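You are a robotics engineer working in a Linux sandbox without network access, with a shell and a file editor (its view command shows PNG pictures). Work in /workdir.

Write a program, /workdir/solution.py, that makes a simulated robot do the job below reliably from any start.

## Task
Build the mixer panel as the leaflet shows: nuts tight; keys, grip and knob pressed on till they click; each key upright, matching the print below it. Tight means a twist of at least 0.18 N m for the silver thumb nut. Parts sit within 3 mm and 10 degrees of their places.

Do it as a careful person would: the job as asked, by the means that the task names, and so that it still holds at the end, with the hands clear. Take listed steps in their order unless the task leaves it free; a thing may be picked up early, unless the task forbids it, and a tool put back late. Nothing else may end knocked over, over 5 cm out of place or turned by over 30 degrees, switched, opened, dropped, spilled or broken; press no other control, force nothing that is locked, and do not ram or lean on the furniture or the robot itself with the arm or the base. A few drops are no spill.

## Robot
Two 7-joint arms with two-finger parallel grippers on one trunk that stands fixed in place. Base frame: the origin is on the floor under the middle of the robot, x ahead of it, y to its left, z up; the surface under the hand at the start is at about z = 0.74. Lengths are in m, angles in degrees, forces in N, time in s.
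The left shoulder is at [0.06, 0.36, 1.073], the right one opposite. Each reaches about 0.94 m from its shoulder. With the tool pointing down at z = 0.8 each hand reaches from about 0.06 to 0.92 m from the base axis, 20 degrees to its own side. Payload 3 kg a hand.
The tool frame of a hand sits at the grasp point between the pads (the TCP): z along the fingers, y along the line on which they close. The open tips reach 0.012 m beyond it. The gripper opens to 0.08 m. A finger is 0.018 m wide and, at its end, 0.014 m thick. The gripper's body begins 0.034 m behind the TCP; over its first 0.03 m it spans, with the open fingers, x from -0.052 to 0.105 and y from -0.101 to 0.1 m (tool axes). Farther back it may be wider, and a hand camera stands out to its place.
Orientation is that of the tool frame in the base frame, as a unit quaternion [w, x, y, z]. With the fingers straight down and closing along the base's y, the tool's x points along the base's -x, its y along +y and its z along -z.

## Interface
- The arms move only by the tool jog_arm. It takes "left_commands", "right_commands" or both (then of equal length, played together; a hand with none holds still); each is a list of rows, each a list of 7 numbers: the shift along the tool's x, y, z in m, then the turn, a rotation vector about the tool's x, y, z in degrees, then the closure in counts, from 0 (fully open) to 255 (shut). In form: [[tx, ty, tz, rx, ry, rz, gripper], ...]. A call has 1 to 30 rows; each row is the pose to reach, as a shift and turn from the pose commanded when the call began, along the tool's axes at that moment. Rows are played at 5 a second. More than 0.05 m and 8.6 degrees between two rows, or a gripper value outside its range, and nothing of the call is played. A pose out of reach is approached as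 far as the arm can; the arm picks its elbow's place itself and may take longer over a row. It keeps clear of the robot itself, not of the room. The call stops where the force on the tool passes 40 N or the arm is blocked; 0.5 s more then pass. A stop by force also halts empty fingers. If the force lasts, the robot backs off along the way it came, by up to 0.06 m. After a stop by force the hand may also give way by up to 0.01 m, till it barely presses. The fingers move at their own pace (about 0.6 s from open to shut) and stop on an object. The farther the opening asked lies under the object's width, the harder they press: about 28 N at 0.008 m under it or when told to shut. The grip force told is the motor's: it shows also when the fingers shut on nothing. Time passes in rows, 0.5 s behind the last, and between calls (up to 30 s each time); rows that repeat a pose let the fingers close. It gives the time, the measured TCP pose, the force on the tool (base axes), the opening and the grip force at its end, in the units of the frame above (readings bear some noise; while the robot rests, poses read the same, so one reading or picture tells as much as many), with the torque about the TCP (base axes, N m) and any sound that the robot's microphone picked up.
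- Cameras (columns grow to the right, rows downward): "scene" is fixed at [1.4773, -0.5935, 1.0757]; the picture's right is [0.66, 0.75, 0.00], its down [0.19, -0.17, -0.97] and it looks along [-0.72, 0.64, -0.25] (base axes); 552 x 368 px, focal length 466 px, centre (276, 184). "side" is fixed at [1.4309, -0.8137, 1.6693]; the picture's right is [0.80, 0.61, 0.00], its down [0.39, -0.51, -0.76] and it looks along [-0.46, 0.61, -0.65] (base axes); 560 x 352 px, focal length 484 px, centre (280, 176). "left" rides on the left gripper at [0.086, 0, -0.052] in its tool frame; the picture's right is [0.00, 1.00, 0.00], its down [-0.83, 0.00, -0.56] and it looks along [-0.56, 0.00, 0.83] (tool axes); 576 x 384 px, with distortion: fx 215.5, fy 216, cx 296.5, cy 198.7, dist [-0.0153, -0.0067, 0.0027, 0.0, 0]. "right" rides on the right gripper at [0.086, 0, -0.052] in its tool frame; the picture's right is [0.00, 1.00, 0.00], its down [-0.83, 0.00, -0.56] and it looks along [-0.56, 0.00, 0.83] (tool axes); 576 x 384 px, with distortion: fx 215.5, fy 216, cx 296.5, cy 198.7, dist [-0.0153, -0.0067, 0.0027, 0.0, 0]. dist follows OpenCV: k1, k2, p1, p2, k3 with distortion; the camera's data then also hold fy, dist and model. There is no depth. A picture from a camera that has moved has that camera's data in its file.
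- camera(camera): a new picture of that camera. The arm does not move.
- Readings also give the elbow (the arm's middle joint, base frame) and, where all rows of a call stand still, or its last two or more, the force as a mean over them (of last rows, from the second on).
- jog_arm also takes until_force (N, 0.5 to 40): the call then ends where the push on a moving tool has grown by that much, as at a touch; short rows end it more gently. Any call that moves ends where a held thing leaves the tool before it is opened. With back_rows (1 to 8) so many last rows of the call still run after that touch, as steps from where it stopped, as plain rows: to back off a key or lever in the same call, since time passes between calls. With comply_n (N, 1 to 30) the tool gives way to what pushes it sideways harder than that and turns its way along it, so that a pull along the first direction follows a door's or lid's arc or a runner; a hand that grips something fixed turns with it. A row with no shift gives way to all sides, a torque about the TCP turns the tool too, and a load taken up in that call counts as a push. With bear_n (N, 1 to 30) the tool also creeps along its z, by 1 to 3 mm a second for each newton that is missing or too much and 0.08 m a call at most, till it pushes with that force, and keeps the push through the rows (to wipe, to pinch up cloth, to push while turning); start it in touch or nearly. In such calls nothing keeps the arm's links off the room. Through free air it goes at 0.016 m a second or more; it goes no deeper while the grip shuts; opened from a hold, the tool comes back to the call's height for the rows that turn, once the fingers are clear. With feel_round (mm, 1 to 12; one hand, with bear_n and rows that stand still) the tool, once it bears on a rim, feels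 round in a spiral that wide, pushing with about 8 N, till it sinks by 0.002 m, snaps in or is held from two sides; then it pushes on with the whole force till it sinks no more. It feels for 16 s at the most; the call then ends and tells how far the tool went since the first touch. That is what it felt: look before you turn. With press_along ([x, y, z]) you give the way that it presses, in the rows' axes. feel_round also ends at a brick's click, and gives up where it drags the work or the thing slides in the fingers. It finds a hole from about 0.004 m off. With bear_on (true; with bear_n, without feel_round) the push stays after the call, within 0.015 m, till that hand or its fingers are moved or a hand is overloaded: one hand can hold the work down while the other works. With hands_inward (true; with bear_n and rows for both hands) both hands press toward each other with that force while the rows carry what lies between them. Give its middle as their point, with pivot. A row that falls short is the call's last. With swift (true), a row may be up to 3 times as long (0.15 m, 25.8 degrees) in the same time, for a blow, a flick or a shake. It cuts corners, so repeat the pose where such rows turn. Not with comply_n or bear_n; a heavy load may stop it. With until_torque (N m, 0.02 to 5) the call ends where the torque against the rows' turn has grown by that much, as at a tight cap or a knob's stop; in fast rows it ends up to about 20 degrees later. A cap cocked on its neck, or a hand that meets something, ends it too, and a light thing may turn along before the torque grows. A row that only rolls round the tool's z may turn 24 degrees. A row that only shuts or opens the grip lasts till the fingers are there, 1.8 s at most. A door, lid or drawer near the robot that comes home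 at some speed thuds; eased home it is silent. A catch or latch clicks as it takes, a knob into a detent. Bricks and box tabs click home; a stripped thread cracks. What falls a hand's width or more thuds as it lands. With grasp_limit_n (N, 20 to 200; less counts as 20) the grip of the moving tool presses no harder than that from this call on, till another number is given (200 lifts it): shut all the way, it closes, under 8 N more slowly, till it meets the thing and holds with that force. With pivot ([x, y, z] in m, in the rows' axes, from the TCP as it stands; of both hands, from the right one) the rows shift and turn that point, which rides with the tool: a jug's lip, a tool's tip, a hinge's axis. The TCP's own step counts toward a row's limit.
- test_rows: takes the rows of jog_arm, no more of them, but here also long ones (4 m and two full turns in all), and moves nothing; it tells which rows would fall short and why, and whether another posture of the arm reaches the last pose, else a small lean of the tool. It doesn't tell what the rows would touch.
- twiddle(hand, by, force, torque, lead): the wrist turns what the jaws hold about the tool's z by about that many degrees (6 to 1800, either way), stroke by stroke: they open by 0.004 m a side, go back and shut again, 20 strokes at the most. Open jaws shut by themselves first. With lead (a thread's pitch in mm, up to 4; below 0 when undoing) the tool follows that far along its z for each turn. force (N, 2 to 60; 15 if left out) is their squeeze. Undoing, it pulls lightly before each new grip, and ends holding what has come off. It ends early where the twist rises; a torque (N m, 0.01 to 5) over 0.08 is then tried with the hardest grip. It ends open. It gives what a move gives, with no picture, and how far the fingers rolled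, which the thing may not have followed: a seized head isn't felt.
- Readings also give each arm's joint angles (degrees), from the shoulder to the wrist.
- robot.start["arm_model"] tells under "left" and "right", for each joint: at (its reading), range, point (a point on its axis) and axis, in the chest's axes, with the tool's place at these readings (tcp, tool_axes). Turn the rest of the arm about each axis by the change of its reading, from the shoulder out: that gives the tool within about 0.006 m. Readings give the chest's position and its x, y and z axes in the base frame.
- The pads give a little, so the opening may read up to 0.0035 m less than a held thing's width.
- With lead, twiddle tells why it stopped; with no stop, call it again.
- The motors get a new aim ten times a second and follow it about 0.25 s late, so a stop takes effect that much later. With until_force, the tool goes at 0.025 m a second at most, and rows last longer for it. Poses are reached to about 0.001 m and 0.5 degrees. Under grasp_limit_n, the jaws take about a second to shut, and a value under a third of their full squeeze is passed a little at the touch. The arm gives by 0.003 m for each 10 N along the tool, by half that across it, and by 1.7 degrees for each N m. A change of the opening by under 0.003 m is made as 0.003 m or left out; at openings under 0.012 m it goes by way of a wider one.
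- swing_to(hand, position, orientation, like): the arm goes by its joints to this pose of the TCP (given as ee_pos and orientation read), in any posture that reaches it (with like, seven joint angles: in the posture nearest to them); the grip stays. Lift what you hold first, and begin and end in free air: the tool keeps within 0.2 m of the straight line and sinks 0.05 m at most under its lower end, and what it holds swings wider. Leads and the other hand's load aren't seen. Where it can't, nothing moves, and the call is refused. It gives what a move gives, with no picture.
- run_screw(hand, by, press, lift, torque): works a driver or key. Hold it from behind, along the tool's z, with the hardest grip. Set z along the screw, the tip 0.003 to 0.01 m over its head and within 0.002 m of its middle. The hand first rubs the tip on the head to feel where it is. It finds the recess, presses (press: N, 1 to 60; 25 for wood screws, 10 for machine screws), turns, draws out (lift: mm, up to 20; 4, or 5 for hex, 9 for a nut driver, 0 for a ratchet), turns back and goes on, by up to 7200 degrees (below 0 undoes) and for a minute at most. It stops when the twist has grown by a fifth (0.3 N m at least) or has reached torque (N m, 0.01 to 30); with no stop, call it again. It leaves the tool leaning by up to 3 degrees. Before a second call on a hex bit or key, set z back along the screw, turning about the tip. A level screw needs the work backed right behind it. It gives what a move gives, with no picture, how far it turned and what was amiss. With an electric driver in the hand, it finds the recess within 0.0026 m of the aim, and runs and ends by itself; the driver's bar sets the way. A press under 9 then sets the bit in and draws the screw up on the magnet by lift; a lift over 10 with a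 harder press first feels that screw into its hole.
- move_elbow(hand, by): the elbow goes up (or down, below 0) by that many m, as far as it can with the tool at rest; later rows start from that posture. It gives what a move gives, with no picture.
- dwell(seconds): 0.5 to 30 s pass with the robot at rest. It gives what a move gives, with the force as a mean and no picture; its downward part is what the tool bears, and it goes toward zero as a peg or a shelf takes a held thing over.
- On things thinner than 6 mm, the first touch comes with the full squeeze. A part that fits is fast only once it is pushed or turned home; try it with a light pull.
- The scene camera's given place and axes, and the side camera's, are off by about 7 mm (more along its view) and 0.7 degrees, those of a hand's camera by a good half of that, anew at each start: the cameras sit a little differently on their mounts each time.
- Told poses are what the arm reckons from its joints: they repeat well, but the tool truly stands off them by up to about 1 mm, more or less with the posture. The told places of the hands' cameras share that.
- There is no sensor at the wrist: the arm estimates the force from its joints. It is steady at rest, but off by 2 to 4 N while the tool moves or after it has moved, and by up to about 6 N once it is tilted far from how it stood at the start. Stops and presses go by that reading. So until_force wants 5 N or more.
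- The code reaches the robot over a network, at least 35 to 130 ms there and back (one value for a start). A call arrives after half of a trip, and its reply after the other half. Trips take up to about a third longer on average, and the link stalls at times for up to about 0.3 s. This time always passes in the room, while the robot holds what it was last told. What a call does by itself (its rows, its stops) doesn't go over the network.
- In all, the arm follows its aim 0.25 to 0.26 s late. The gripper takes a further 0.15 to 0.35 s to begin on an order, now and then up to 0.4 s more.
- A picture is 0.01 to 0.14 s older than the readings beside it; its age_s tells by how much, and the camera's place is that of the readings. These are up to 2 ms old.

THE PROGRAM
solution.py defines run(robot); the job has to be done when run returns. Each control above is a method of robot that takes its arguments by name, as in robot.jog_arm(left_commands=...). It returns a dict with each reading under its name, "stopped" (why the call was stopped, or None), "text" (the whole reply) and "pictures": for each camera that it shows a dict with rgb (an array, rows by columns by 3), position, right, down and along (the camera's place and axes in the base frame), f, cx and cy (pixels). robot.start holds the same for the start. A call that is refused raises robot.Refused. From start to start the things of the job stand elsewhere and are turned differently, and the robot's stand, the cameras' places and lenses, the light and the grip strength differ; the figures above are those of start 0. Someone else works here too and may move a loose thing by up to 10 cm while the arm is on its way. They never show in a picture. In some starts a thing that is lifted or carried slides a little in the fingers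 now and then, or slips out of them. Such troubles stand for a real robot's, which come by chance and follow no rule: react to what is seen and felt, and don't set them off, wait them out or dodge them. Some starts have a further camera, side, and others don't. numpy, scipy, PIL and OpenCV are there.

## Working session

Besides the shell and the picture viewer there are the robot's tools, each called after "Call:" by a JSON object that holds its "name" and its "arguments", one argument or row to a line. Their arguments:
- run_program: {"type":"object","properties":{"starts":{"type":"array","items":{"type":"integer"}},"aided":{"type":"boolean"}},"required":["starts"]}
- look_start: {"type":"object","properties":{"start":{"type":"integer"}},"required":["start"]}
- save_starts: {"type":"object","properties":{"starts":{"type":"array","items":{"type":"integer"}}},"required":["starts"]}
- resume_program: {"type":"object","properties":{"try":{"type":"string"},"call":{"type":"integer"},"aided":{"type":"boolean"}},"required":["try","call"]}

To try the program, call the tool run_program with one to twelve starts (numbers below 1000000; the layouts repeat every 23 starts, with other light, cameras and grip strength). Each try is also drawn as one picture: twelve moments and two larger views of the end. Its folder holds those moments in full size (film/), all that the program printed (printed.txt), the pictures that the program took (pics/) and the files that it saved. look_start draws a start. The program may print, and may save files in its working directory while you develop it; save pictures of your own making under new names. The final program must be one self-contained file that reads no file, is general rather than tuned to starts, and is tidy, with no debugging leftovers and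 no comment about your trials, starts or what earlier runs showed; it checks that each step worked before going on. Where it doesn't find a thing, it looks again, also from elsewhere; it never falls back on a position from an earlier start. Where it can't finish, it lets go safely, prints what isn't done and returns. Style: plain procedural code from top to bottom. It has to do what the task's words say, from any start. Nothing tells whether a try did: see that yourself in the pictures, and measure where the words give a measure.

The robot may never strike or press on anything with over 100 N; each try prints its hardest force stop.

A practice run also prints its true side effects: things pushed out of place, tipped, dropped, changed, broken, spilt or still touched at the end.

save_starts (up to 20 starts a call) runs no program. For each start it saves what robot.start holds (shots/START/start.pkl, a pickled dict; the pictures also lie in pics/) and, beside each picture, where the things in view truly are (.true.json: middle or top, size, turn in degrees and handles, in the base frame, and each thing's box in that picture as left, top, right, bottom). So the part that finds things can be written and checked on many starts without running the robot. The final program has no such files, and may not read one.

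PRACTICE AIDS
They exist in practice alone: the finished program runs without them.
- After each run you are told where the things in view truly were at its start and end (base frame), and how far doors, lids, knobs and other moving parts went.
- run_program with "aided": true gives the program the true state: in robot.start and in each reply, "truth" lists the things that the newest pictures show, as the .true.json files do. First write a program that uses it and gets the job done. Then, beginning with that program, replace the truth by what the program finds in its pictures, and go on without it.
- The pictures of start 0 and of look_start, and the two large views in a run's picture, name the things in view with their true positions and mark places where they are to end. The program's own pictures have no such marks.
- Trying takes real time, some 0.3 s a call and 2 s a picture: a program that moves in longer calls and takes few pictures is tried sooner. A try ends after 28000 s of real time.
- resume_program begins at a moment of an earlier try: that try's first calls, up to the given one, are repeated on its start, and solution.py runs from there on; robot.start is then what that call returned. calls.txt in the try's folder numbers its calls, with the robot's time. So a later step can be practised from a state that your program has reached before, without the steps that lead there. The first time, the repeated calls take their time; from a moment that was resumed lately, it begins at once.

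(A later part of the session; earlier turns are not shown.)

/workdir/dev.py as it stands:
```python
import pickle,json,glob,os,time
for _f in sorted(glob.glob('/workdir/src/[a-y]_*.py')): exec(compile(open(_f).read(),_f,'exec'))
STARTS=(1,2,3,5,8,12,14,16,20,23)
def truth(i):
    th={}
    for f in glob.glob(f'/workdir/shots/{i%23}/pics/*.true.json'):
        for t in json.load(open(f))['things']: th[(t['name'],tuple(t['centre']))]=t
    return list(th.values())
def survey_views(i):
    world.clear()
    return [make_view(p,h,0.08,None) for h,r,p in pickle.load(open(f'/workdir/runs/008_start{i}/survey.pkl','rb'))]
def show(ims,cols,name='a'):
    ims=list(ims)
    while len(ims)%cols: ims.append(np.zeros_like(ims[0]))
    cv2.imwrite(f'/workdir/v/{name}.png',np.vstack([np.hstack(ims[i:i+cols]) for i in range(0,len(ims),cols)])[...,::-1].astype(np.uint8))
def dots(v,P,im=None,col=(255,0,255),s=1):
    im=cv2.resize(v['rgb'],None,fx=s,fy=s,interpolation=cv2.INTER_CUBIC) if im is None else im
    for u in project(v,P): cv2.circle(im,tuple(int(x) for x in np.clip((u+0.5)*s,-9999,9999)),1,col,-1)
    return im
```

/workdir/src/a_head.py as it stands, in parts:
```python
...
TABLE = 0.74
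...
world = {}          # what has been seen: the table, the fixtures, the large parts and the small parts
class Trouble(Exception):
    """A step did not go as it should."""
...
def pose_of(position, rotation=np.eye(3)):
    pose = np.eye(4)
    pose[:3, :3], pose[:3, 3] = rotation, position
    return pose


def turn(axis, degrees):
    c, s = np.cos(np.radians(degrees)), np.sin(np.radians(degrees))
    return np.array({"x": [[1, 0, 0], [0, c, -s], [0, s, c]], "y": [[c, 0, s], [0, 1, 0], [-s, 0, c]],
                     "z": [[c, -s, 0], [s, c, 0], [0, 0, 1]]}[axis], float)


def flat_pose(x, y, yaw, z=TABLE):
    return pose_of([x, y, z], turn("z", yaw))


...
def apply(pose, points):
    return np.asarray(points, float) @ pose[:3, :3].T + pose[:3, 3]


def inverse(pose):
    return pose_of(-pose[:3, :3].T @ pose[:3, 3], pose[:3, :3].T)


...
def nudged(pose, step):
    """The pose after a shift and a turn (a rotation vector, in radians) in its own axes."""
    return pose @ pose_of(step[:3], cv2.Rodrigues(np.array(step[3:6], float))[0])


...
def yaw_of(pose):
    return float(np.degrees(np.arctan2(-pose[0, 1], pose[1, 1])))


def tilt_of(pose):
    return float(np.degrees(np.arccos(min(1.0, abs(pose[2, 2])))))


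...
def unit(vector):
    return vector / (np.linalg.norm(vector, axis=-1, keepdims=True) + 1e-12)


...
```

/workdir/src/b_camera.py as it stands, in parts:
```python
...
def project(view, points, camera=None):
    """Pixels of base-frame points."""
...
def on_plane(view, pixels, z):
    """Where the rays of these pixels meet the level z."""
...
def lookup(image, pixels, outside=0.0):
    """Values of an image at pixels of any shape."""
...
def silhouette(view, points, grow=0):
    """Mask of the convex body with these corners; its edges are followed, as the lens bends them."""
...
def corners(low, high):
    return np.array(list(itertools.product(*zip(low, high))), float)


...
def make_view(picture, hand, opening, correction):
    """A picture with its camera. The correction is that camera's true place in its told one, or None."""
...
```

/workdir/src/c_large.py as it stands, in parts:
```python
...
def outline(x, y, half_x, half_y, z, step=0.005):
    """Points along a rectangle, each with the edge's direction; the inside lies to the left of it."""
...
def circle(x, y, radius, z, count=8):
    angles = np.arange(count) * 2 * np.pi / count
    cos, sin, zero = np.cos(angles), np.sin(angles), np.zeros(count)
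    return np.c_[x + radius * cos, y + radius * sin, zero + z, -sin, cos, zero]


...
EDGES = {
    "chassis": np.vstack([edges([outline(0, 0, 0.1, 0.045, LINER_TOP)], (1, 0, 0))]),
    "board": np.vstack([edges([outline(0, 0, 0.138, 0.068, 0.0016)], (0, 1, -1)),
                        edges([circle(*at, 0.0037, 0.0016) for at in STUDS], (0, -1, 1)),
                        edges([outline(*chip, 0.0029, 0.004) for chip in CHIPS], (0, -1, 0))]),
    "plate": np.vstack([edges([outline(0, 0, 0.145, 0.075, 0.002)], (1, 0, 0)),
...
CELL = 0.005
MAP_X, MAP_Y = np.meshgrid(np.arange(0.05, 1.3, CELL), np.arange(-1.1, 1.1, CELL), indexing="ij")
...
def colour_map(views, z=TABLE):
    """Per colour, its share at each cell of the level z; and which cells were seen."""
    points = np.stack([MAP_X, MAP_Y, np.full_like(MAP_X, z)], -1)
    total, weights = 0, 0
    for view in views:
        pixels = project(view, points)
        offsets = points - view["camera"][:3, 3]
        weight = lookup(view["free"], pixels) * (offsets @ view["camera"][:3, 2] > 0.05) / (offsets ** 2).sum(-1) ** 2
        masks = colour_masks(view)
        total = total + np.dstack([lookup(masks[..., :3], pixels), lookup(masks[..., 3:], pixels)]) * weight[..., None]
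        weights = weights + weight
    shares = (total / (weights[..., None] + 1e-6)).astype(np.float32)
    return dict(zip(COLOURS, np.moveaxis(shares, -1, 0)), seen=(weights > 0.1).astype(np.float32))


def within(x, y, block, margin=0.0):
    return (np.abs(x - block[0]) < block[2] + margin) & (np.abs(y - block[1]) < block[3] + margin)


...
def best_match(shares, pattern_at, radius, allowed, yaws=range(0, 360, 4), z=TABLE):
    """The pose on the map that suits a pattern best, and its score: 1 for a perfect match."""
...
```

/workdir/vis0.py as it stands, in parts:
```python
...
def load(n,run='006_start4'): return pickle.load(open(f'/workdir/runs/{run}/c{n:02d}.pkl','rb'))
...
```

View /workdir/v/a.png

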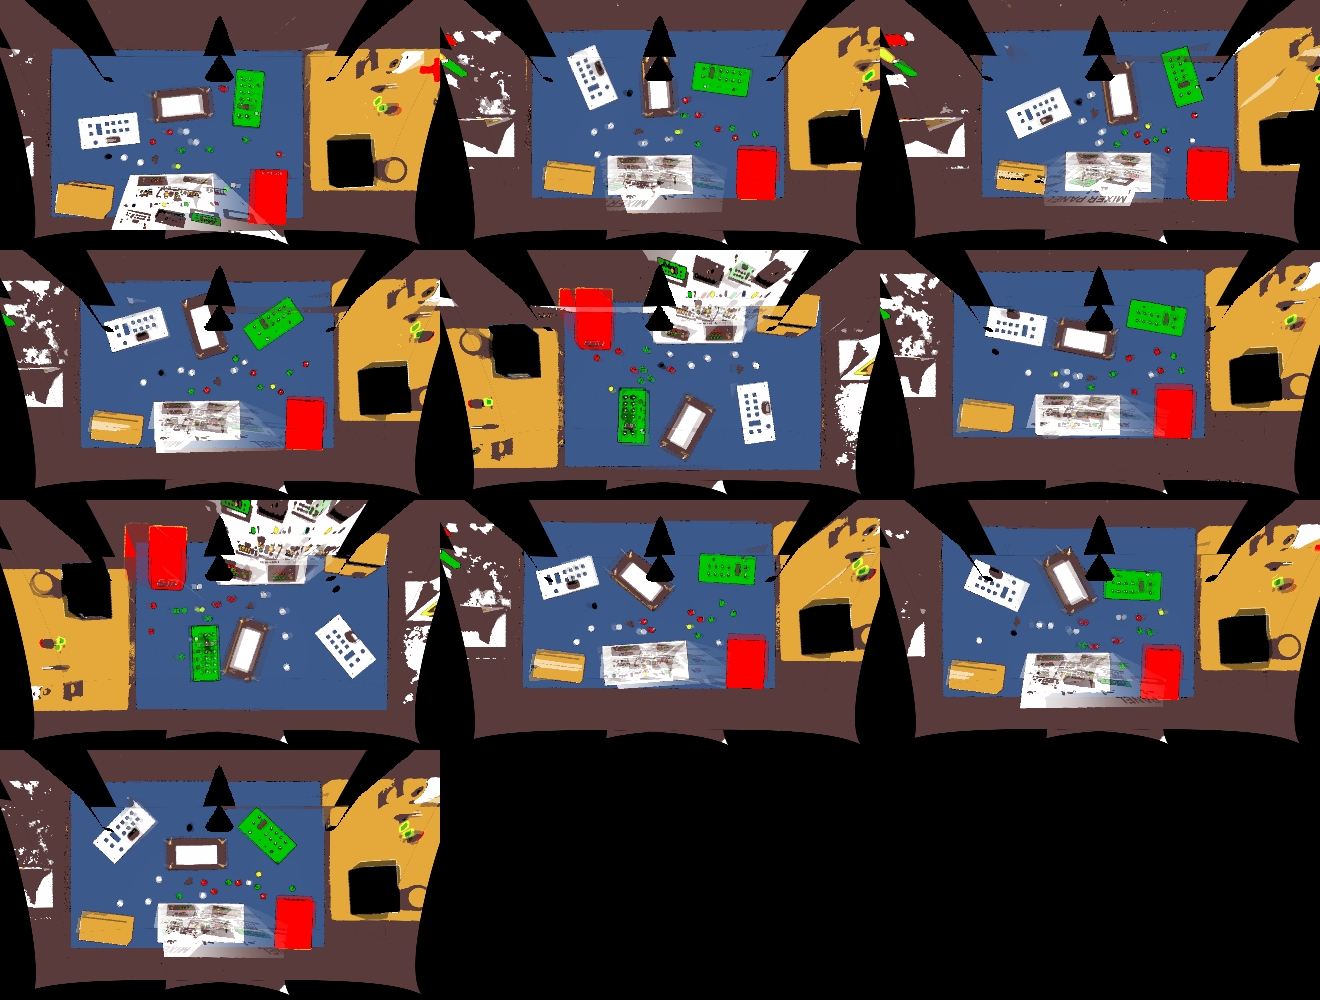

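```bash
cd /workdir; python - <<'E'
s=open('src/c_large.py').read()
s=s.replace('''    """Per colour, its share at each cell of the level z; and which cells were seen."""''','''    """Per colour, its share at each cell of the level z; which cells were seen, and which were seen bare."""''')
s=s.replace("    total, weights = 0, 0\n","    total, weights, bare = 0, 0, 0\n")
s=s.replace('''        total = total + np.dstack([lookup(masks[..., :3], pixels), lookup(masks[..., 3:], pixels)]) * weight[..., None]
        weights = weights + weight
''','''        layers = np.dstack([lookup(masks[..., :3], pixels), lookup(masks[..., 3:], pixels)])
        total, weights = total + layers * weight[..., None], weights + weight
        bare = np.maximum(bare, layers[..., 0] * (weight > 0.1))
''')
s=s.replace("seen=(weights > 0.1).astype(np.float32))","seen=weights > 0.1, bare=bare.astype(np.float32))")
s+='''

# ---------------------------------------------------------------- the table and what else stands on it

FIXTURES = {"leaflet": ("pale", 0.095, 0.21), "bin": ("red", 0.11, 0.078), "carton": ("tan", 0.06, 0.1)}
LEAFLET_TOP, LEAFLET_LEAN, BOX_TOP = 0.265, 0.15, 0.09


def spot_table(shares):
    """The cells of the table's top."""
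    labels, count = ndimage.label(ndimage.binary_opening(shares["bare"] > 0.6, iterations=2))
    if not count:
        raise Trouble("the table is not in sight")
    cells = np.argwhere(labels == 1 + np.argmax(np.bincount(labels.ravel())[1:]))
    top = np.zeros(MAP_X.shape, np.uint8)
    box = cv2.boxPoints(cv2.minAreaRect(cells[:, ::-1].astype(np.float32)))
    return cv2.fillConvexPoly(top, box.round().astype(np.int32), 1) > 0


def spot_fixture(name, shares, table):
    """A fixture's pose, with x toward the table's middle; None where there is none."""
    colour, *half = FIXTURES[name]

    def footprint(x, y):
        body = within(x, y, (0, 0, *half))
        return [(colour, 0.5 * body), ("bare", 2.0 * (within(x, y, (0, 0, *half), 0.015) & ~body) - 2.0 * body)]
    pose, score = best_match(shares, footprint, 0.26, table, range(-90, 90, 3))
    if score < 0.4:
        return None
    middle = [MAP_X[table].mean(), MAP_Y[table].mean(), TABLE]
    return pose if apply(inverse(pose), middle)[0] > 0 else pose @ flat_pose(0, 0, 180, 0)


# ---------------------------------------------------------------- the large parts: exact poses

def find_edges(view, pose, model, reach):
    """For each edge point of a model: the pixel of the edge nearby, the way across it, and whether it shows."""
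    pixels = project(view, apply(pose, model[:, :3]))
    along = unit(project(view, apply(pose, model[:, :3] + 1e-4 * model[:, 3:6])) - pixels)
    across = np.c_[along[:, 1], -along[:, 0]]
    steps = np.arange(-reach - 1.5, reach + 1.6, 0.5)
    profile = sum(lookup(view["smooth"], (pixels + side * along)[:, None] + steps[:, None] * across[:, None])
                  for side in (-0.8, 0, 0.8)) / 3
    profile = np.einsum("nsc,nc->ns", profile, model[:, 6:])
    rise, steps = profile[:, 2:] - profile[:, :-2], steps[1:-1]
    peaks = (rise[:, 1:-1] >= rise[:, :-2]) & (rise[:, 1:-1] >= rise[:, 2:])
    merit = rise[:, 1:-1] * peaks * np.exp(-0.5 * (steps[1:-1] / reach) ** 2)
    rows, best = np.arange(len(model)), np.argmax(merit, 1) + 1
    before, peak, after = (rise[rows, best + k] for k in (-1, 0, 1))
    offset = steps[best] + 0.25 * np.clip((before - after) / np.minimum(before - 2 * peak + after, -1e-6), -2, 2)
    in_sight = np.all([lookup(view["free"], pixels + k * across) > 0.99 for k in (-3, 0, 3)], 0)
    return pixels + offset[:, None] * across, across, in_sight & (merit.max(1) > 0) & (peak > 3), in_sight


def fit_edges(views, model, pose, reaches=(8, 5, 3, 2, 1.5), freedom=(0, 1, 5), slack=0.01):
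    """The pose that lays a model on the edges in the pictures, the share of edges met, and the pose's certainty."""
    freedom = list(freedom)
    prior = np.diag(np.array([1, 1, 1, 0.02, 0.02, 0.02])[freedom] / slack ** 2)
    for reach in reaches:
        found = [find_edges(view, pose, model, reach) for view in views]

        def misses(at):
            return np.concatenate([((project(view, apply(at, model[shown, :3])) - pixels[shown]) * across[shown]).sum(1)
                                   for view, (pixels, across, shown, _) in zip(views, found)])
        for _ in range(3):
            miss = misses(pose)
            slopes = np.stack([(misses(nudged(pose, 1e-5 * np.eye(6)[k])) - miss) / 1e-5 for k in freedom], 1)
            weights = 1 / (1 + (miss / (reach / 5)) ** 2)
            certainty = slopes.T @ (slopes * weights[:, None]) + prior
            step = np.zeros(6)
            step[freedom] = -np.linalg.solve(certainty, slopes.T @ (weights * miss))
            pose = nudged(pose, step)
    in_sight = sum(entry[3].sum() for entry in found)
    return pose, (np.abs(misses(pose)) < 0.7).sum() / max(in_sight, 0.25 * len(model)), certainty


def difference(first, second):
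    """The step that nudges the first pose into the second."""
    step = inverse(first) @ second
    return np.r_[step[:3, 3], cv2.Rodrigues(step[:3, :3])[0].ravel()]


def solve_mount(views, name, pose):
    """A camera's true place in its told one, from several pictures of a part that lies flat on the table."""
    sightings = []
    for view in views:
        seen, share, certainty = fit_edges([view], EDGES[name], pose, (10, 8, 5, 3, 2, 1.5), range(6))
        if share > 0.5:
            relative = inverse(view["camera"]) @ seen
            lever = np.stack([difference(relative, nudged(np.eye(4), 1e-6 * k) @ relative) / 1e-6 for k in np.eye(6)], 1)
            spread = 0.09 * np.linalg.inv(certainty) + lever @ np.diag([0.0003 ** 2] * 3 + [0.001 ** 2] * 3) @ lever.T
            sightings.append((view["told"], relative, np.linalg.cholesky(np.linalg.inv(spread)).T))
    if len(sightings) < 4:
        return None

    def misses(values):
        part = nudged(pose, values[6:])
        return np.concatenate([weight @ difference(nudged(told, values[:6]) @ relative, part)
                               for told, relative, weight in sightings]
                              + [values[:3] / 0.006, values[3:6] / 0.015, values[8:11] / [0.0004, 0.002, 0.002]])
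    return least_squares(misses, np.zeros(12), loss="soft_l1", x_scale=0.001).x[:6]
'''
open('src/c_large.py','w').write(s)
E
cat > t1.py <<'E'
from dev import *
ims=[]
for i in STARTS:
    V=survey_views(i)[:4]; t0=time.time(); S=colour_map(V); T=spot_table(S); o=[]
    im=(np.dstack([S['bare']*150,S['bare']*150,T*120+S['bare']*100])).astype(np.uint8)
    for n in FIXTURES:
        p=spot_fixture(n,S,T)
        if p is None: o.append(None); continue
        o.append((n,np.round(p[:2,3],3),round(yaw_of(p))))
        for q in apply(p,outline(0,0,*FIXTURES[n][1:],0)[:,:3]): cv2.circle(im,(int(round((q[1]+1.1)/CELL)),int(round((q[0]-.05)/CELL))),0,(255,0,0))
    print(i,o,np.round([MAP_X[T].min(),MAP_X[T].max(),MAP_Y[T].min(),MAP_Y[T].max()],3),round(time.time()-t0,1))
    ims.append(im[::-1,::-1])
show(ims,3)
for h,n,r,p in(('right','plate',range(9),flat_pose(0.679,-0.664,-82)),('left','board',range(22,28),flat_pose(0.518,0.089,104))):
    world.clear(); V=[make_view(pickle.load(open(f'runs/006_start4/c{k:02d}.pkl','rb'))[1],h,0.08,None) for k in r]
    t0=time.time(); c=solve_mount(V,n,p); print(np.round(c*1000,2),time.time()-t0)
print([np.round(c*1000,2) for c in pickle.load(open('g4.pkl','rb'))[:2]])
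E
python t1.py
```

```text
1 [('leaflet', array([0.335, 0.23 ]), 0), ('bin', array([ 0.34, -0.26]), 0), ('carton', array([0.32, 0.63]), -9)] [ 0.205  1.055 -0.425  0.845] 1.9
2 [('leaflet', array([0.425, 0.045]), 3), ('bin', array([ 0.44 , -0.465]), -3), ('carton', array([0.395, 0.475]), -6)] [ 0.31   1.145 -0.63   0.635] 1.8
3 [('leaflet', array([ 0.44, -0.04]), 0), ('bin', array([ 0.47 , -0.545]), 90), ('carton', array([0.4  , 0.415]), -6)] [ 0.305  1.145 -0.675  0.59 ] 1.8
5 [('leaflet', array([0.44 , 0.115]), 3), ('bin', array([ 0.44, -0.41]), -3), ('carton', array([0.42, 0.48]), -6)] [ 0.31   1.145 -0.57   0.695] 1.9
8 [('leaflet', array([ 0.925, -0.22 ]), 180), ('bin', array([0.91, 0.32]), 177), ('carton', array([ 0.93 , -0.585]), 174)] [ 0.2    1.035 -0.81   0.475] 1.9
12 [('leaflet', array([0.475, 0.11 ]), -3), ('bin', array([ 0.49 , -0.385]), -3), ('carton', array([0.46 , 0.595]), -9)] [ 0.36   1.2   -0.53   0.735] 1.9
14 [('leaflet', array([ 0.965, -0.23 ]), 180), ('bin', array([0.96 , 0.265]), 180), ('carton', array([ 0.98 , -0.625]), 171)] [ 0.245  1.085 -0.84   0.435] 1.9
16 [('leaflet', array([0.48, 0.07]), 3), ('bin', array([ 0.49 , -0.415]), 0), ('carton', array([0.455, 0.53 ]), -9)] [ 0.355  1.19  -0.575  0.685] 1.9
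20 [('leaflet', array([0.435, 0.16 ]), -3), ('bin', array([ 0.445, -0.32 ]), 0), ('carton', array([0.4 , 0.65]), -6)] [ 0.31   1.165 -0.485  0.79 ] 1.9
23 [('leaflet', array([0.435, 0.09 ]), -3), ('bin', array([ 0.445, -0.39 ]), 0), ('carton', array([0.395, 0.6  ]), -6)] [ 0.31   1.14  -0.525  0.745] 1.8
[-1.37 -1.65  4.21  6.6  -3.77  4.82] 0.2916700839996338
[-1.61 -1.15 -4.68  0.46 -0.12  1.08] 0.13925552368164062
[array([-1.3 , -1.2 ,  3.21,  6.75, -4.24,  5.83]), array([-1.46, -1.32, -4.44, -0.05, -0.94,  1.24])]
```

View /workdir/v/a.png

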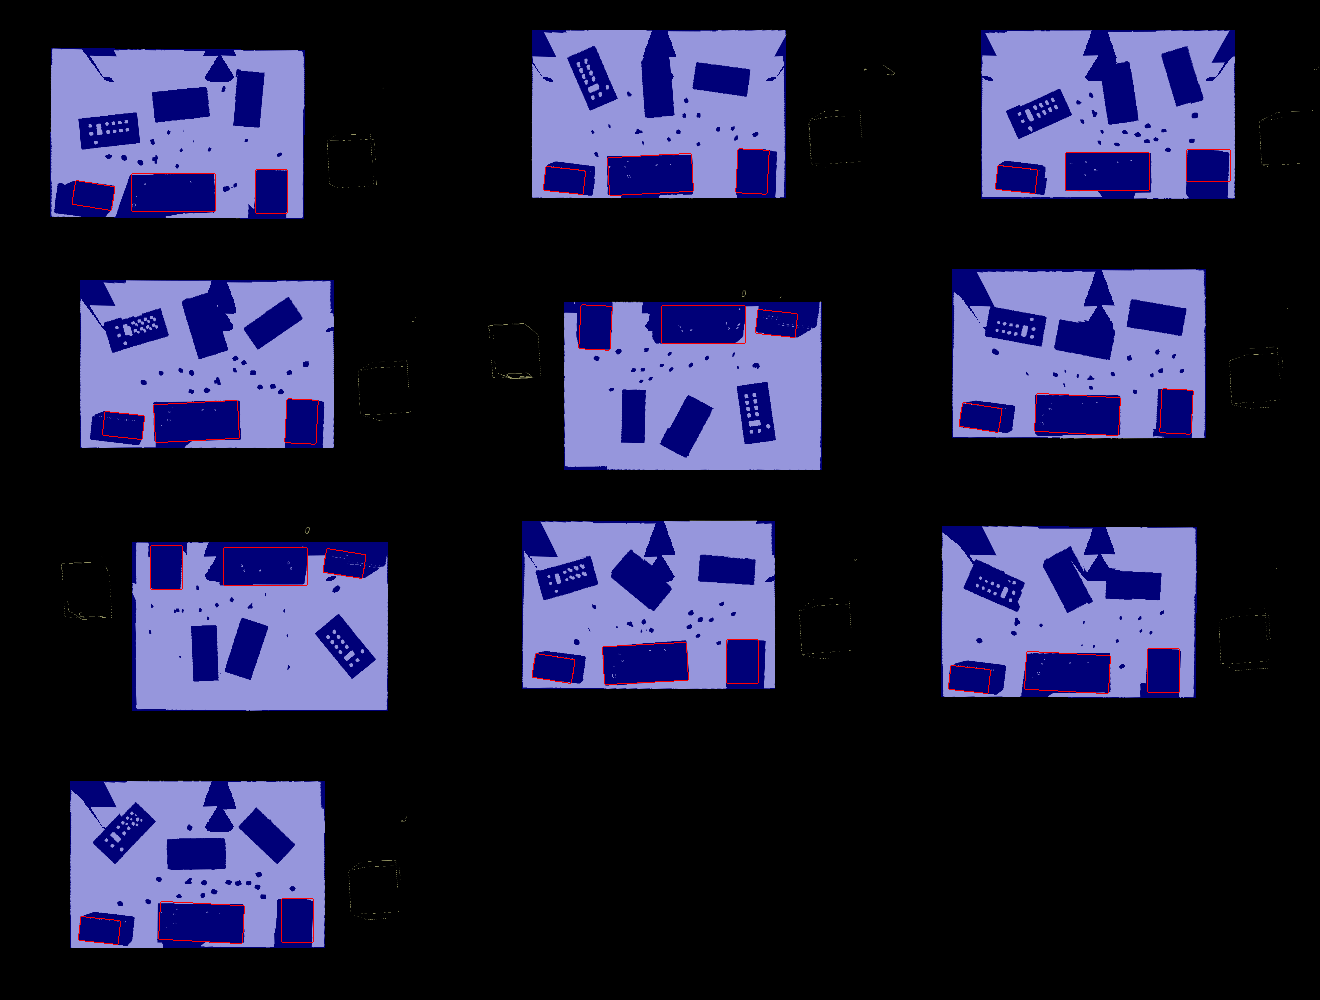

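```bash
cd /workdir; python - <<'E'
s=open('src/c_large.py').read()
a=s.index("FIXTURES = {"); b=s.index("def spot_table")
s=s[:a]+'''LEAFLET_HALF, LEAFLET_TOP, LEAFLET_LEAN, BOX_TOP = (0.095, 0.21), 0.265, 0.15, 0.09


'''+s[b:]
a=s.index("def spot_fixture"); b=s.index("# ---------------------------------------------------------------- the large parts: exact")
s=s[:a]+'''def spot_leaflet(shares, table):
    """The pose of the leaflet's stand, with x toward the table's middle; None where there is none."""
    def footprint(x, y):
        body = within(x, y, (0, 0, *LEAFLET_HALF))
        return [("pale", 0.5 * body), ("bare", 2.0 * within(x, y, (0, 0, *LEAFLET_HALF), 0.015) - 4.0 * body)]
    pose, score = best_match(shares, footprint, 0.26, table, range(-90, 90, 2))
    if score < 0.4:
        return None
    middle = [MAP_X[table].mean(), MAP_Y[table].mean(), TABLE]
    return pose if apply(inverse(pose), middle)[0] > 0 else pose @ flat_pose(0, 0, 180, 0)


def spot_boxes(shares, table):
    """The corners of the bin's and the carton's footprints."""
    boxes = []
    for colour in ("red", "tan"):
        covered = ndimage.binary_closing(shares[colour] > 0.4, iterations=3) & (shares["bare"] < 0.3) & table
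        labels, count = ndimage.label(ndimage.binary_opening(covered, iterations=4))
        for cells in (labels == n + 1 for n in range(count)):
            if cells.sum() * CELL ** 2 > 0.006:
                boxes.append(cv2.boxPoints(cv2.minAreaRect(np.c_[MAP_X[cells], MAP_Y[cells]].astype(np.float32))))
    return boxes


'''+s[b:]
open('src/c_large.py','w').write(s)
E
cat > t1.py <<'E'
from dev import *
cr=pickle.load(open('g4.pkl','rb'))[0]
V=[make_view(pickle.load(open(f'runs/006_start4/c{k:02d}.pkl','rb'))[1],'right',0.08,cr) for k in range(15,22)]
show([cv2.resize(v['rgb'][:290,60:516],None,fx=1.15,fy=1.15,interpolation=cv2.INTER_CUBIC) for v in V],3)
for v in V: print(np.round(v['tool'][:3,3],3),round(yaw_of(v['tool'])),round(tilt_of(v['tool'])))
for i in STARTS:
    V=survey_views(i)[:4]; S=colour_map(V); T=spot_table(S)
    print(i,[(np.round(b.mean(0),2),np.round(cv2.minAreaRect(b)[1],2)) for b in spot_boxes(S,T)])
E
python t1.py
```

```text
[ 0.649 -0.121  0.81 ] 90 0
[ 0.658 -0.129  0.812] 0 0
[ 0.652 -0.137  0.81 ] -80 0
[ 0.738 -0.269  0.811] 0 0
[ 0.73  -0.262  0.812] 90 0
[ 0.648 -0.349  0.811] 0 0
[ 0.64  -0.342  0.811] 90 0
1 [(array([ 0.32, -0.25], dtype=float32), array([0.18, 0.25])), (array([0.3 , 0.67], dtype=float32), array([0.28, 0.17]))]
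2 [(array([ 0.43, -0.48], dtype=float32), array([0.2 , 0.24])), (array([0.41, 0.45], dtype=float32), array([0.25, 0.15]))]
3 [(array([ 0.43, -0.54], dtype=float32), array([0.2 , 0.25])), (array([0.41, 0.39], dtype=float32), array([0.24, 0.14]))]
5 [(array([ 0.43, -0.43], dtype=float32), array([0.18, 0.24])), (array([0.41, 0.51], dtype=float32), array([0.25, 0.15]))]
8 [(array([0.92, 0.34], dtype=float32), array([0.19, 0.23])), (array([ 0.95, -0.64], dtype=float32), array([0.3 , 0.16]))]
12 [(array([ 0.48, -0.37], dtype=float32), array([0.19, 0.24])), (array([0.46, 0.56], dtype=float32), array([0.26, 0.13]))]
14 [(array([0.97, 0.26], dtype=float32), array([0.18, 0.24])), (array([ 1.02, -0.75], dtype=float32), array([0.14, 0.18])), (array([ 0.97, -0.61], dtype=float32), array([0.16, 0.08]))]
16 [(array([ 0.48, -0.43], dtype=float32), array([0.19, 0.24])), (array([0.46, 0.5 ], dtype=float32), array([0.25, 0.14]))]
20 [(array([ 0.43, -0.31], dtype=float32), array([0.19, 0.25])), (array([0.41, 0.61], dtype=float32), array([0.27, 0.14]))]
23 [(array([ 0.43, -0.37], dtype=float32), array([0.19, 0.24])), (array([0.41, 0.57], dtype=float32), array([0.26, 0.15]))]
```

View /workdir/v/a.png

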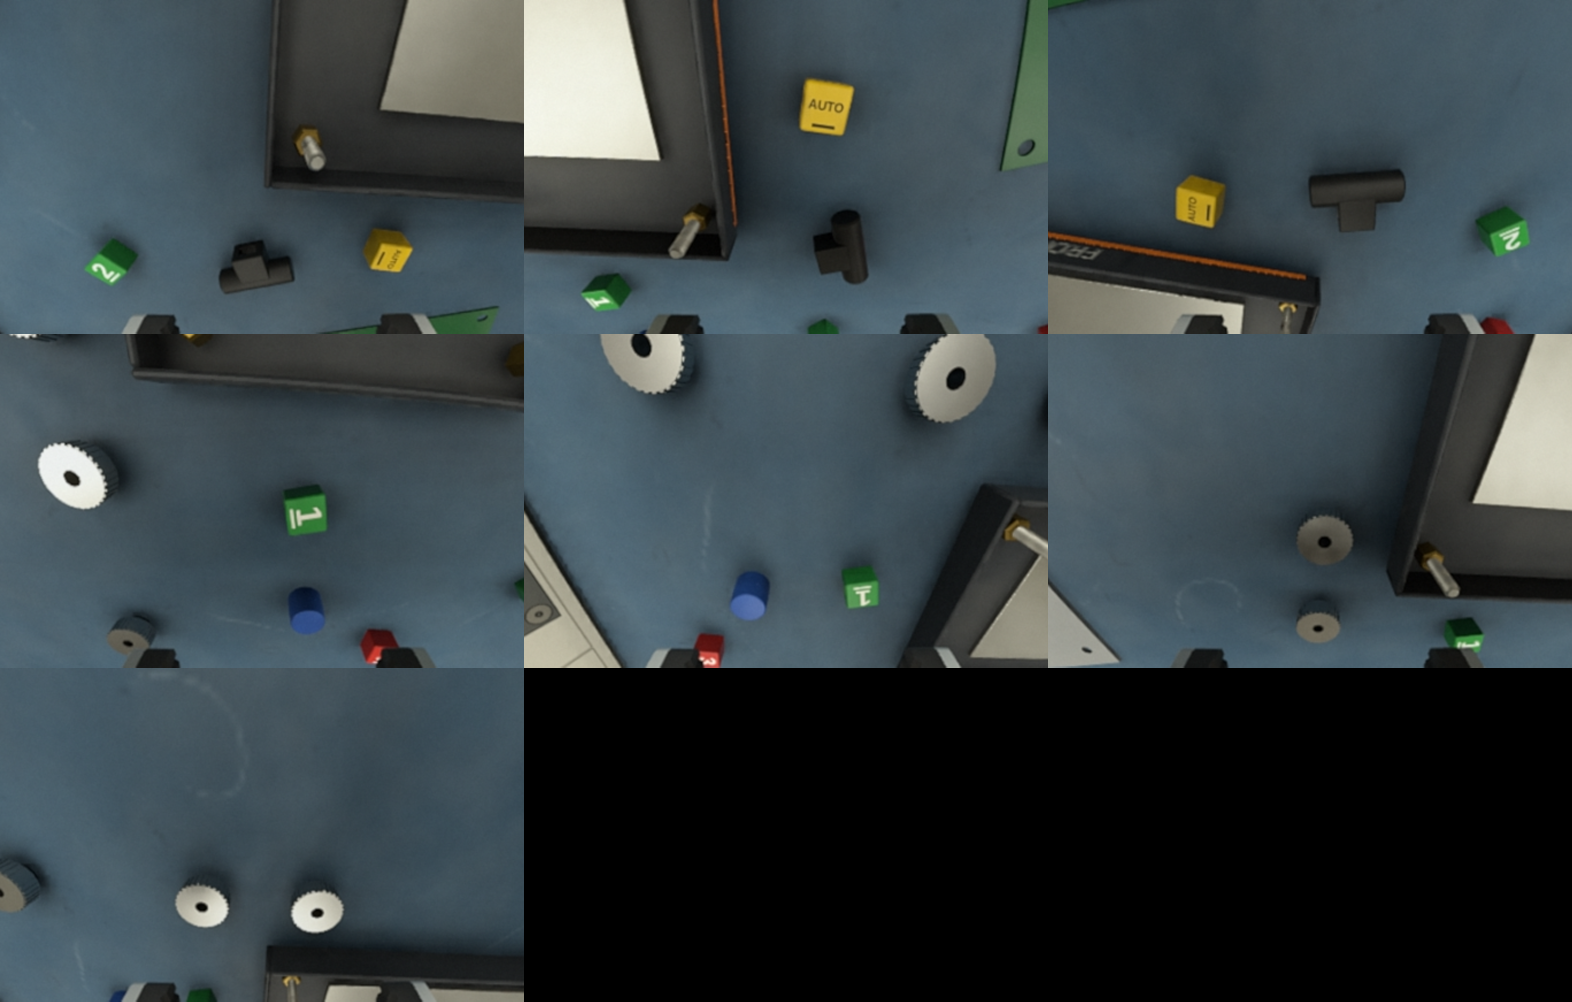

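```bash
cd /workdir; sed -i 's/ndimage.binary_closing(shares\[colour\] > 0.4, iterations=3)/ndimage.binary_closing(shares[colour] > 0.3, iterations=6)/' src/c_large.py
cat > src/d_small.py <<'E'


# ---------------------------------------------------------------- the small parts

COUNTS = {"nut": 4, "red": 4, "green": 4, "yellow": 1, "white": 1, "knob": 1, "grip": 1}
KEYS = ("red", "green", "yellow", "white")
KEY_HALF, KEY_TOP = 0.009, 0.016
NUT_RADIUS, NUT_TOP = 0.013, 0.017
KNOB_RADIUS, KNOB_TOP = 0.009, 0.022
BAR_HALF, BAR_RADIUS, BAR_HEIGHT = 0.022, 0.0075, 0.021


def barrel(radius, low, high):
    return np.vstack([circle(0, 0, radius, z, 20)[:, :3] for z in (low, high)])


# The convex pieces of each kind, standing as on the panel.
PIECES = {**{kind: [corners((-KEY_HALF, -KEY_HALF, 0), (KEY_HALF, KEY_HALF, KEY_TOP))] for kind in KEYS},
          "nut": [barrel(NUT_RADIUS, 0.006, NUT_TOP), barrel(0.007, 0, 0.006)],
          "knob": [barrel(KNOB_RADIUS, 0, KNOB_TOP)],
          "grip": [barrel(BAR_RADIUS, -BAR_HALF, BAR_HALF)[:, [2, 0, 1]] + [0, 0, BAR_HEIGHT],
                   corners((-0.008, -0.007, 0), (0.008, 0.007, BAR_HEIGHT))]}
# A nut's flanks mirror the table, so only its top stands out.
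OUTLINES = {**PIECES, "nut": [circle(0, 0, NUT_RADIUS, NUT_TOP, 20)[:, :3]]}


def likeness(view, kind):
    """Per pixel, from 0 to 1, how much it looks like a part of this kind."""
    red, green, light = np.moveaxis(view["tint"], -1, 0)

    def ramp(values, low, high):
        return np.clip((values - low) / (high - low), 0, 1)
    neutral = ramp(red, 0.08, 0.26) * ramp(red, 0.75, 0.6) * ramp(np.abs(green - 0.45 * red), 0.16, 0.1)
    if kind == "red":
        return ramp(red - 1.5 * green, 0.25, 0.75)
    if kind == "green":
        return ramp(green - 0.5 * red, 0.1, 0.36) * ramp(red, 0.95, 0.75)
    if kind == "yellow":
        return ramp(red, 0.55, 1.05) * ramp(green - 0.45 * red, 0.0, 0.15)
    if kind == "knob":
        return ramp(-red, 0.1, 0.4)
    if kind == "grip":
        return neutral * ramp(light, -0.05, -0.3)
    return neutral * ramp(light, -0.55, -0.25)


def drawn(view, pieces, pose, pixels, grow=0.0):
    """How far these pixels lie in the picture of a body, from 0 to 1."""
    depth = np.full(len(pixels), -np.inf)
    for piece in pieces:
        hull = cv2.convexHull(project(view, apply(pose, piece)).astype(np.float32), returnPoints=False)[:, 0]
        ends = project(view, apply(pose, piece[hull]))
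        inward = unit(np.roll(ends, -1, 0) - ends) @ [[0, 1], [-1, 0]]
        depth = np.maximum(depth, (pixels @ inward.T - (ends * inward).sum(1)).min(1))
    return np.clip(0.5 + (depth + grow) / 2.5, 0, 1)


def fit_outline(view, kind, pose, steps, alike=None):
    """Move a part by a mix of these steps till it covers its picture. Gives the pose and the overlap, 0 to 1."""
    alike = likeness(view, kind) if alike is None else alike
    middle = pose_of(apply(pose, np.vstack(OUTLINES[kind]).mean(0)))

    def moved(shares):
        return nudged(middle, shares @ steps) @ inverse(middle) @ pose
    shares = np.zeros(len(steps))
    for margin in (8, 4):
        near = np.any([silhouette(view, apply(moved(shares), piece), margin) for piece in OUTLINES[kind]], 0)
        rows, columns = np.nonzero(near & (view["free"] > 0))
        if len(rows) < 30:
            return pose, 0.0
        pixels, seen = np.c_[columns, rows].astype(float), np.where(
            ndimage.binary_fill_holes(ndimage.binary_closing(near & (alike > 0.5))) & (alike <= 0.5), 1, alike)[rows, columns]
        fit = least_squares(lambda v: np.r_[drawn(view, OUTLINES[kind], moved(v[1:]), pixels, v[0]) - seen, 2 * v[0], 0.3 * v[1:]],
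                            np.r_[0, shares], x_scale=0.3, max_nfev=25, xtol=1e-3, ftol=1e-4)
        shares = fit.x[1:]
    model = drawn(view, OUTLINES[kind], moved(shares), pixels, fit.x[0])
    return moved(shares), float(np.minimum(model, seen).sum() / (np.maximum(model, seen).sum() + 1e-6))


ON_TABLE = np.array([[0.005, 0, 0, 0, 0, 0], [0, 0.005, 0, 0, 0, 0], [0, 0, 0, 0, 0, 0.5]])


def resting(kind, x, y, yaw, roll=0.0):
    """A part on the table with its middle over x, y; roll lays it over about its own x."""
    points = np.vstack(PIECES[kind]) @ turn("x", roll).T
    middle = (points.min(0) + points.max(0)) / 2
    return flat_pose(x, y, yaw) @ pose_of([-middle[0], -middle[1], -points[:, 2].min()], turn("x", roll))


def middle_of(kind, pose):
    points = np.vstack(PIECES[kind])
    return apply(pose, (points.min(0) + points.max(0)) / 2)


def fit_on_table(view, kind, place):
    """The pose of a part that lies about there, and its overlap."""
    alike = likeness(view, kind)
    if kind == "grip":
        guesses = [resting(kind, *place[:2], yaw, roll) for roll in (90, 0) for yaw in range(0, 180 + 2 * roll, 45)]
    else:
        guesses = [resting(kind, *place[:2], yaw) for yaw in ((0, 30, 60) if kind in KEYS else (0,))]
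    return max((fit_outline(view, kind, guess, ON_TABLE, alike) for guess in guesses), key=lambda fit: fit[1])


# The strokes of the legends, in mm on the key's top.
UNDERLINE = [(-4, -6), (4, -6)]
LEGENDS = {}


def read_legend(view, kind, pose):
    """The key's top, upright as the pose has it."""
    steps = np.linspace(-0.0085, 0.0085, 35)
    x, y = np.meshgrid(steps, -steps)
    return lookup(view["smooth"], project(view, apply(pose, np.stack([x, y, np.full_like(x, KEY_TOP)], -1))))
E
cat > t1.py <<'E'
from dev import *
import sys
cr=pickle.load(open('g4.pkl','rb'))[0]
V=[make_view(pickle.load(open(f'runs/006_start4/c{k:02d}.pkl','rb'))[1],'right',0.08,cr) for k in range(15,22)]
J=[(0,'green',(111,262)),(0,'grip',(255,268)),(0,'yellow',(388,250)),(1,'yellow',(827,107)),(1,'grip',(843,250)),(1,'green',(606,293)),(2,'yellow',(1200,201)),(2,'grip',(1357,198)),(2,'green',(1503,231)),(3,'green',(305,510)),(3,'knob',(306,610)),(3,'nut',(72,476)),(4,'knob',(750,595)),(4,'green',(860,587)),(5,'nut',(1324,540)),(5,'nut',(1318,628)),(6,'nut',(202,905)),(6,'nut',(317,912))]
ims=[]
for n,k,(u,w) in J:
    v=V[n]; px=[(u%524)/1.15+60,(w%334)/1.15]; p=on_plane(v,[px],TABLE+(0.017 if k=='nut' else 0.009))[0]
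    t0=time.time(); pose,q=fit_on_table(v,k,p); print(n,k,np.round(middle_of(k,pose)*1000,1),round(np.degrees(np.arctan2(pose[1,0],pose[0,0])),1),round(tilt_of(pose)),round(q,2),round(time.time()-t0,2))
    im=dots(v,apply(pose,np.vstack(OUTLINES[k])),s=3); u,w=int(px[0]*3),int(px[1]*3)
    ims+=[im[w-100:w+100,u-100:u+100],np.dstack([cv2.resize(likeness(v,k)*255,None,fx=3,fy=3)]*3)[w-100:w+100,u-100:u+100]]
show(ims,8)
am=pickle.load(open('shots/4/start.pkl','rb'))['arm_model']; print(am['left'])
E
python t1.py
```

```text
0 green [ 745.9 -110.   748. ] 39.1 0 0.94 0.17
0 grip [ 662.7 -103.8  747.5] -164.3 90 0.85 2.45
0 yellow [ 585.8 -118.3  748. ] -8.2 0 0.96 0.15
1 yellow [ 586.7 -118.7  748. ] 81.5 0 0.96 0.19
1 grip [ 664.2 -104.9  747.5] -165.9 90 0.87 2.64
1 green [ 695.9 -255.8  748. ] 101.0 0 0.88 0.15
2 yellow [ 586.3 -119.8  748. ] -9.3 0 0.96 0.17
2 grip [ 662.8 -107.5  747.5] -166.2 90 0.88 3.26
2 green [ 746.8 -111.2  748. ] 41.2 0 0.86 0.16
3 green [ 696.6 -255.8  748. ] 9.5 0 0.91 0.18
3 knob [ 757.8 -251.3  751. ] -7.9 0 0.92 0.07
3 nut [ 678.1 -352.6  748.5] 0.2 0 0.87 0.07
4 knob [ 758.4 -252.7  751. ] 10.5 0 0.88 0.07
4 green [ 695.1 -255.4  748. ] 8.7 0 0.83 0.13
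5 nut [ 618.9 -349.1  748.5] 4.2 0 0.97 0.07
5 nut [ 677.8 -352.8  748.5] -0.0 0 0.95 0.05
6 nut [ 678.  -352.8  748.5] -0.9 0 0.97 0.05
6 nut [ 618.7 -349.1  748.5] -5.4 0 0.97 0.07
{'at': [19.0, -2.91, 5.6, 134.41, 0.38, 48.48, 24.36], 'range': [[-164.0, 164.0], [-99.0, 99.0], [-164.0, 164.0], [6.0, 174.0], [-164.0, 164.0], [-33.0, 179.0], [-209.0, 119.0]], 'point': [[0.06, 0.36, 0.0], [0.06, 0.36, 0.0], [0.0448, 0.3652, 0.3156], [0.1198, 0.3309, 0.3198], [0.4313, 0.1894, 0.127], [0.4313, 0.1894, 0.127], [0.5115, 0.1531, 0.02]], 'axis': [[0.0, 0.0, -1.0], [0.3255, 0.9455, 0.0], [0.048, -0.0165, -0.9987], [0.4161, 0.9093, 0.005], [-0.6823, 0.3086, 0.6628], [0.4121, 0.9111, 0.0], [-0.0001, 0.0001, 1.0]], 'slides': [False, False, False, False, False, False, False], 'tcp': [0.5115, 0.1531, -0.08], 'tool_axes': [[-1.0, -0.0005, -0.0001], [-0.0005, 1.0, -0.0001], [0.0001, -0.0001, -1.0]]}
```

View /workdir/v/a.png

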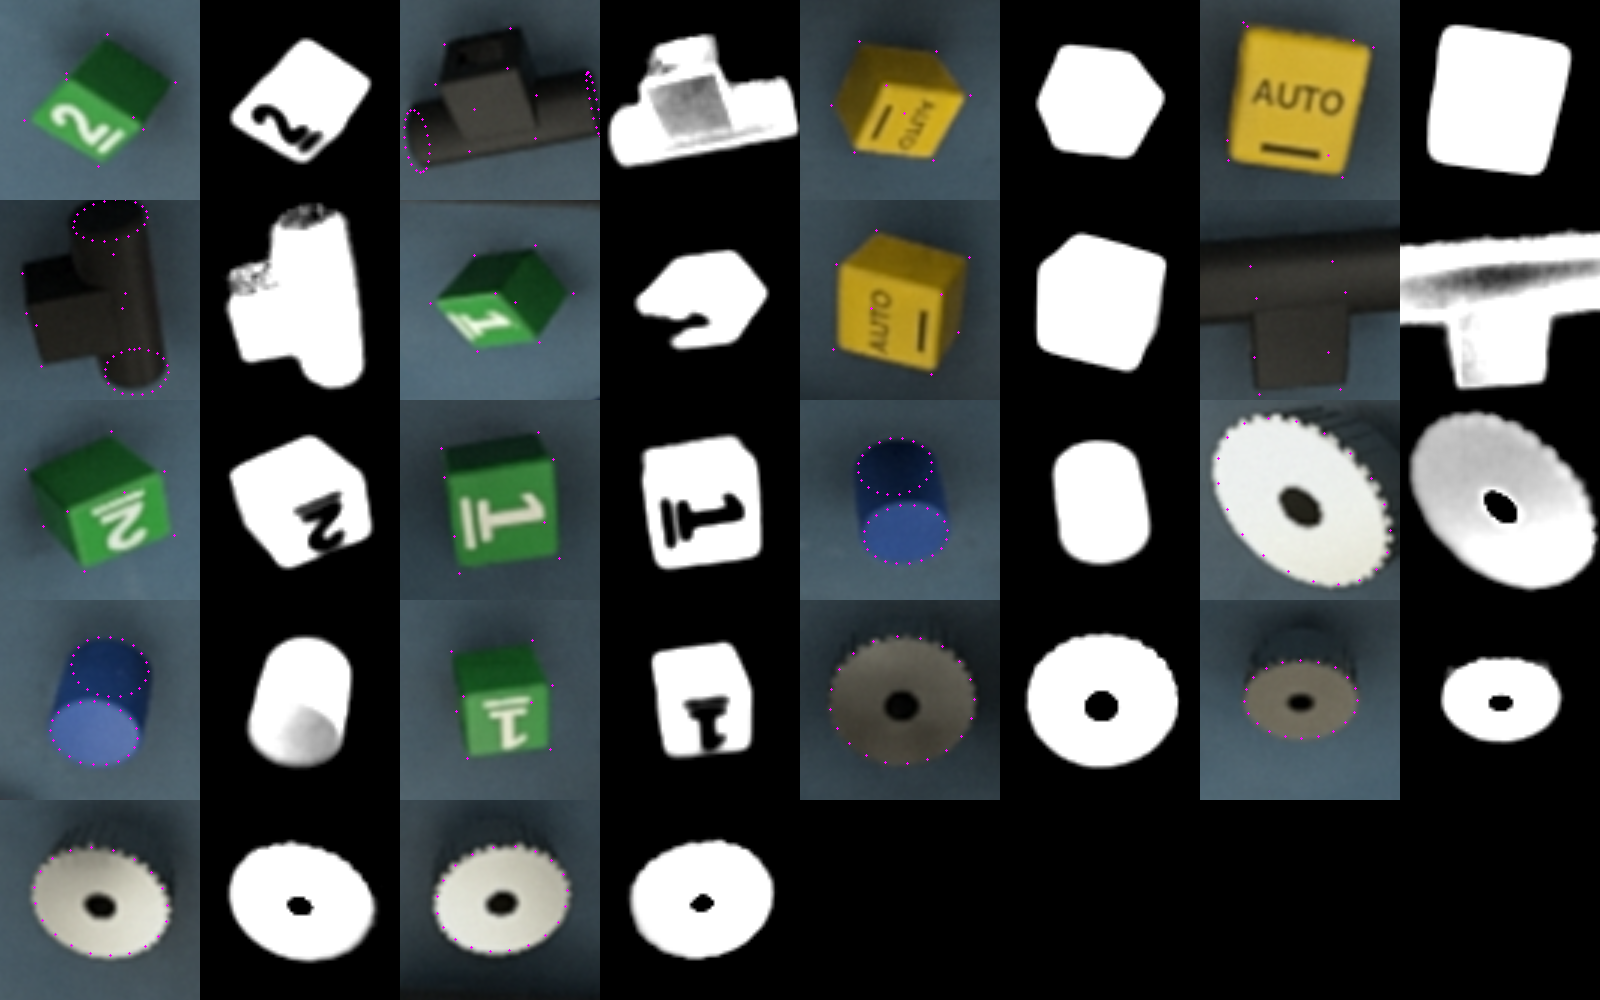

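```bash
cd /workdir; python - <<'E'
s=open('src/d_small.py').read()
s=s.replace("return neutral * ramp(light, -0.05, -0.3)","return np.maximum(neutral * ramp(light, 0.25, 0.1), ramp(light, -0.85, -1.15) * ramp(red, -0.3, -0.15))")
s=s.replace("neutral = ramp(red, 0.08, 0.26) * ramp(red, 0.75, 0.6)","neutral = ramp(red, 0.08, 0.26) * ramp(red, 0.85, 0.7)")
a=s.index("        pixels, seen = np.c_[columns"); b=s.index("        fit = least_squares")
s=s[:a]+"        pixels, seen = np.c_[columns, rows].astype(float), filled(alike, near, len(OUTLINES[kind]) == 1)[rows, columns]\n"+s[b:]
s=s.replace("def fit_outline(",'''def filled(alike, near, convex):
    """The likeness of the largest patch nearby alone, with its legend or hole filled in."""
    labels, count = ndimage.label(cv2.morphologyEx((near & (alike > 0.5)).astype(np.uint8), cv2.MORPH_CLOSE, np.ones((3, 3))))
    if not count:
        return alike
    patch = (labels == 1 + np.argmax(np.bincount(labels.ravel())[1:])).astype(np.uint8)
    if convex:
        cv2.fillConvexPoly(patch, cv2.convexHull(cv2.findNonZero(patch)), 1)
    return np.maximum(alike * cv2.dilate(patch, np.ones((5, 5))), cv2.erode(patch, np.ones((3, 3))))


def fit_outline(''')
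open('src/d_small.py','w').write(s)
E
cat > t2.py <<'E'
from dev import *
cr=pickle.load(open('g4.pkl','rb'))[0]
V=[make_view(pickle.load(open(f'runs/006_start4/c{k:02d}.pkl','rb'))[1],'right',0.08,cr) for k in range(15,22)]
def go(kind,ns,p0,shape,d0,roll=0):
    OUTLINES[kind]=PIECES[kind]=shape(np.array(d0)/1000); D=[]
    for n in ns:
        v=V[n]; al=likeness(v,kind); near=np.any([silhouette(v,apply(resting(kind,*p0,roll),q),7) for q in OUTLINES[kind]],0)
        r,c=np.nonzero(near); D.append((v,np.c_[c,r].astype(float),filled(al,near,kind!='grip')[r,c]))
    def f(x):
        PIECES[kind]=shape((d0+x[4:])/1000); P=resting(kind,p0[0]+x[0]/1000,p0[1]+x[1]/1000,p0[2]+x[2],roll)
        return np.concatenate([drawn(v,PIECES[kind],P,px,x[3])-s for v,px,s in D]+[[2*x[3]]])
    s=least_squares(f,np.zeros(4+len(d0))); print(kind,np.round(s.x[:4],2),np.round(d0+s.x[4:],2),round(s.cost,1))
key=lambda d:[np.vstack([corners((-d[0],-d[0],0),(d[0],d[0],0)),corners((-d[1],-d[1],d[2]),(d[1],d[1],d[2]))])]
go('yellow',(0,1,2),(0.5863,-0.119,81),key,[9,9,16])
go('green',(1,3,4),(0.696,-0.2557,10),key,[9,9,16])
go('green',(0,2),(0.746,-0.1105,40),key,[9,9,16])
go('knob',(3,4),(0.758,-0.252,0),lambda d:[barrel(d[0],0,d[1])],[9,22])
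go('grip',(0,1,2),(0.663,-0.105,-165.5),lambda d:[barrel(d[0],-d[1],d[1])[:,[2,0,1]]+[0,0,d[2]],corners((-d[3],-d[4],0),(d[3],d[4],d[2]))],[7.5,22,21,8,7],90)
E
python t2.py
```

```text
yellow [ 0.24 -0.06  0.6  -1.25] [ 9.13  9.33 17.11] 59.7
green [-0.17 -0.12 -0.22  0.16] [ 7.9   9.39 15.27] 36.9
green [-0.49 -0.19  1.25 -0.51] [ 8.37  9.44 16.4 ] 18.9
knob [0.93 0.86 2.67 0.06] [10.19 19.62] 8.8
grip [-1.28 -0.61 -0.2  -2.34] [ 8.96 21.95 20.11  9.73  8.61] 92.4
```

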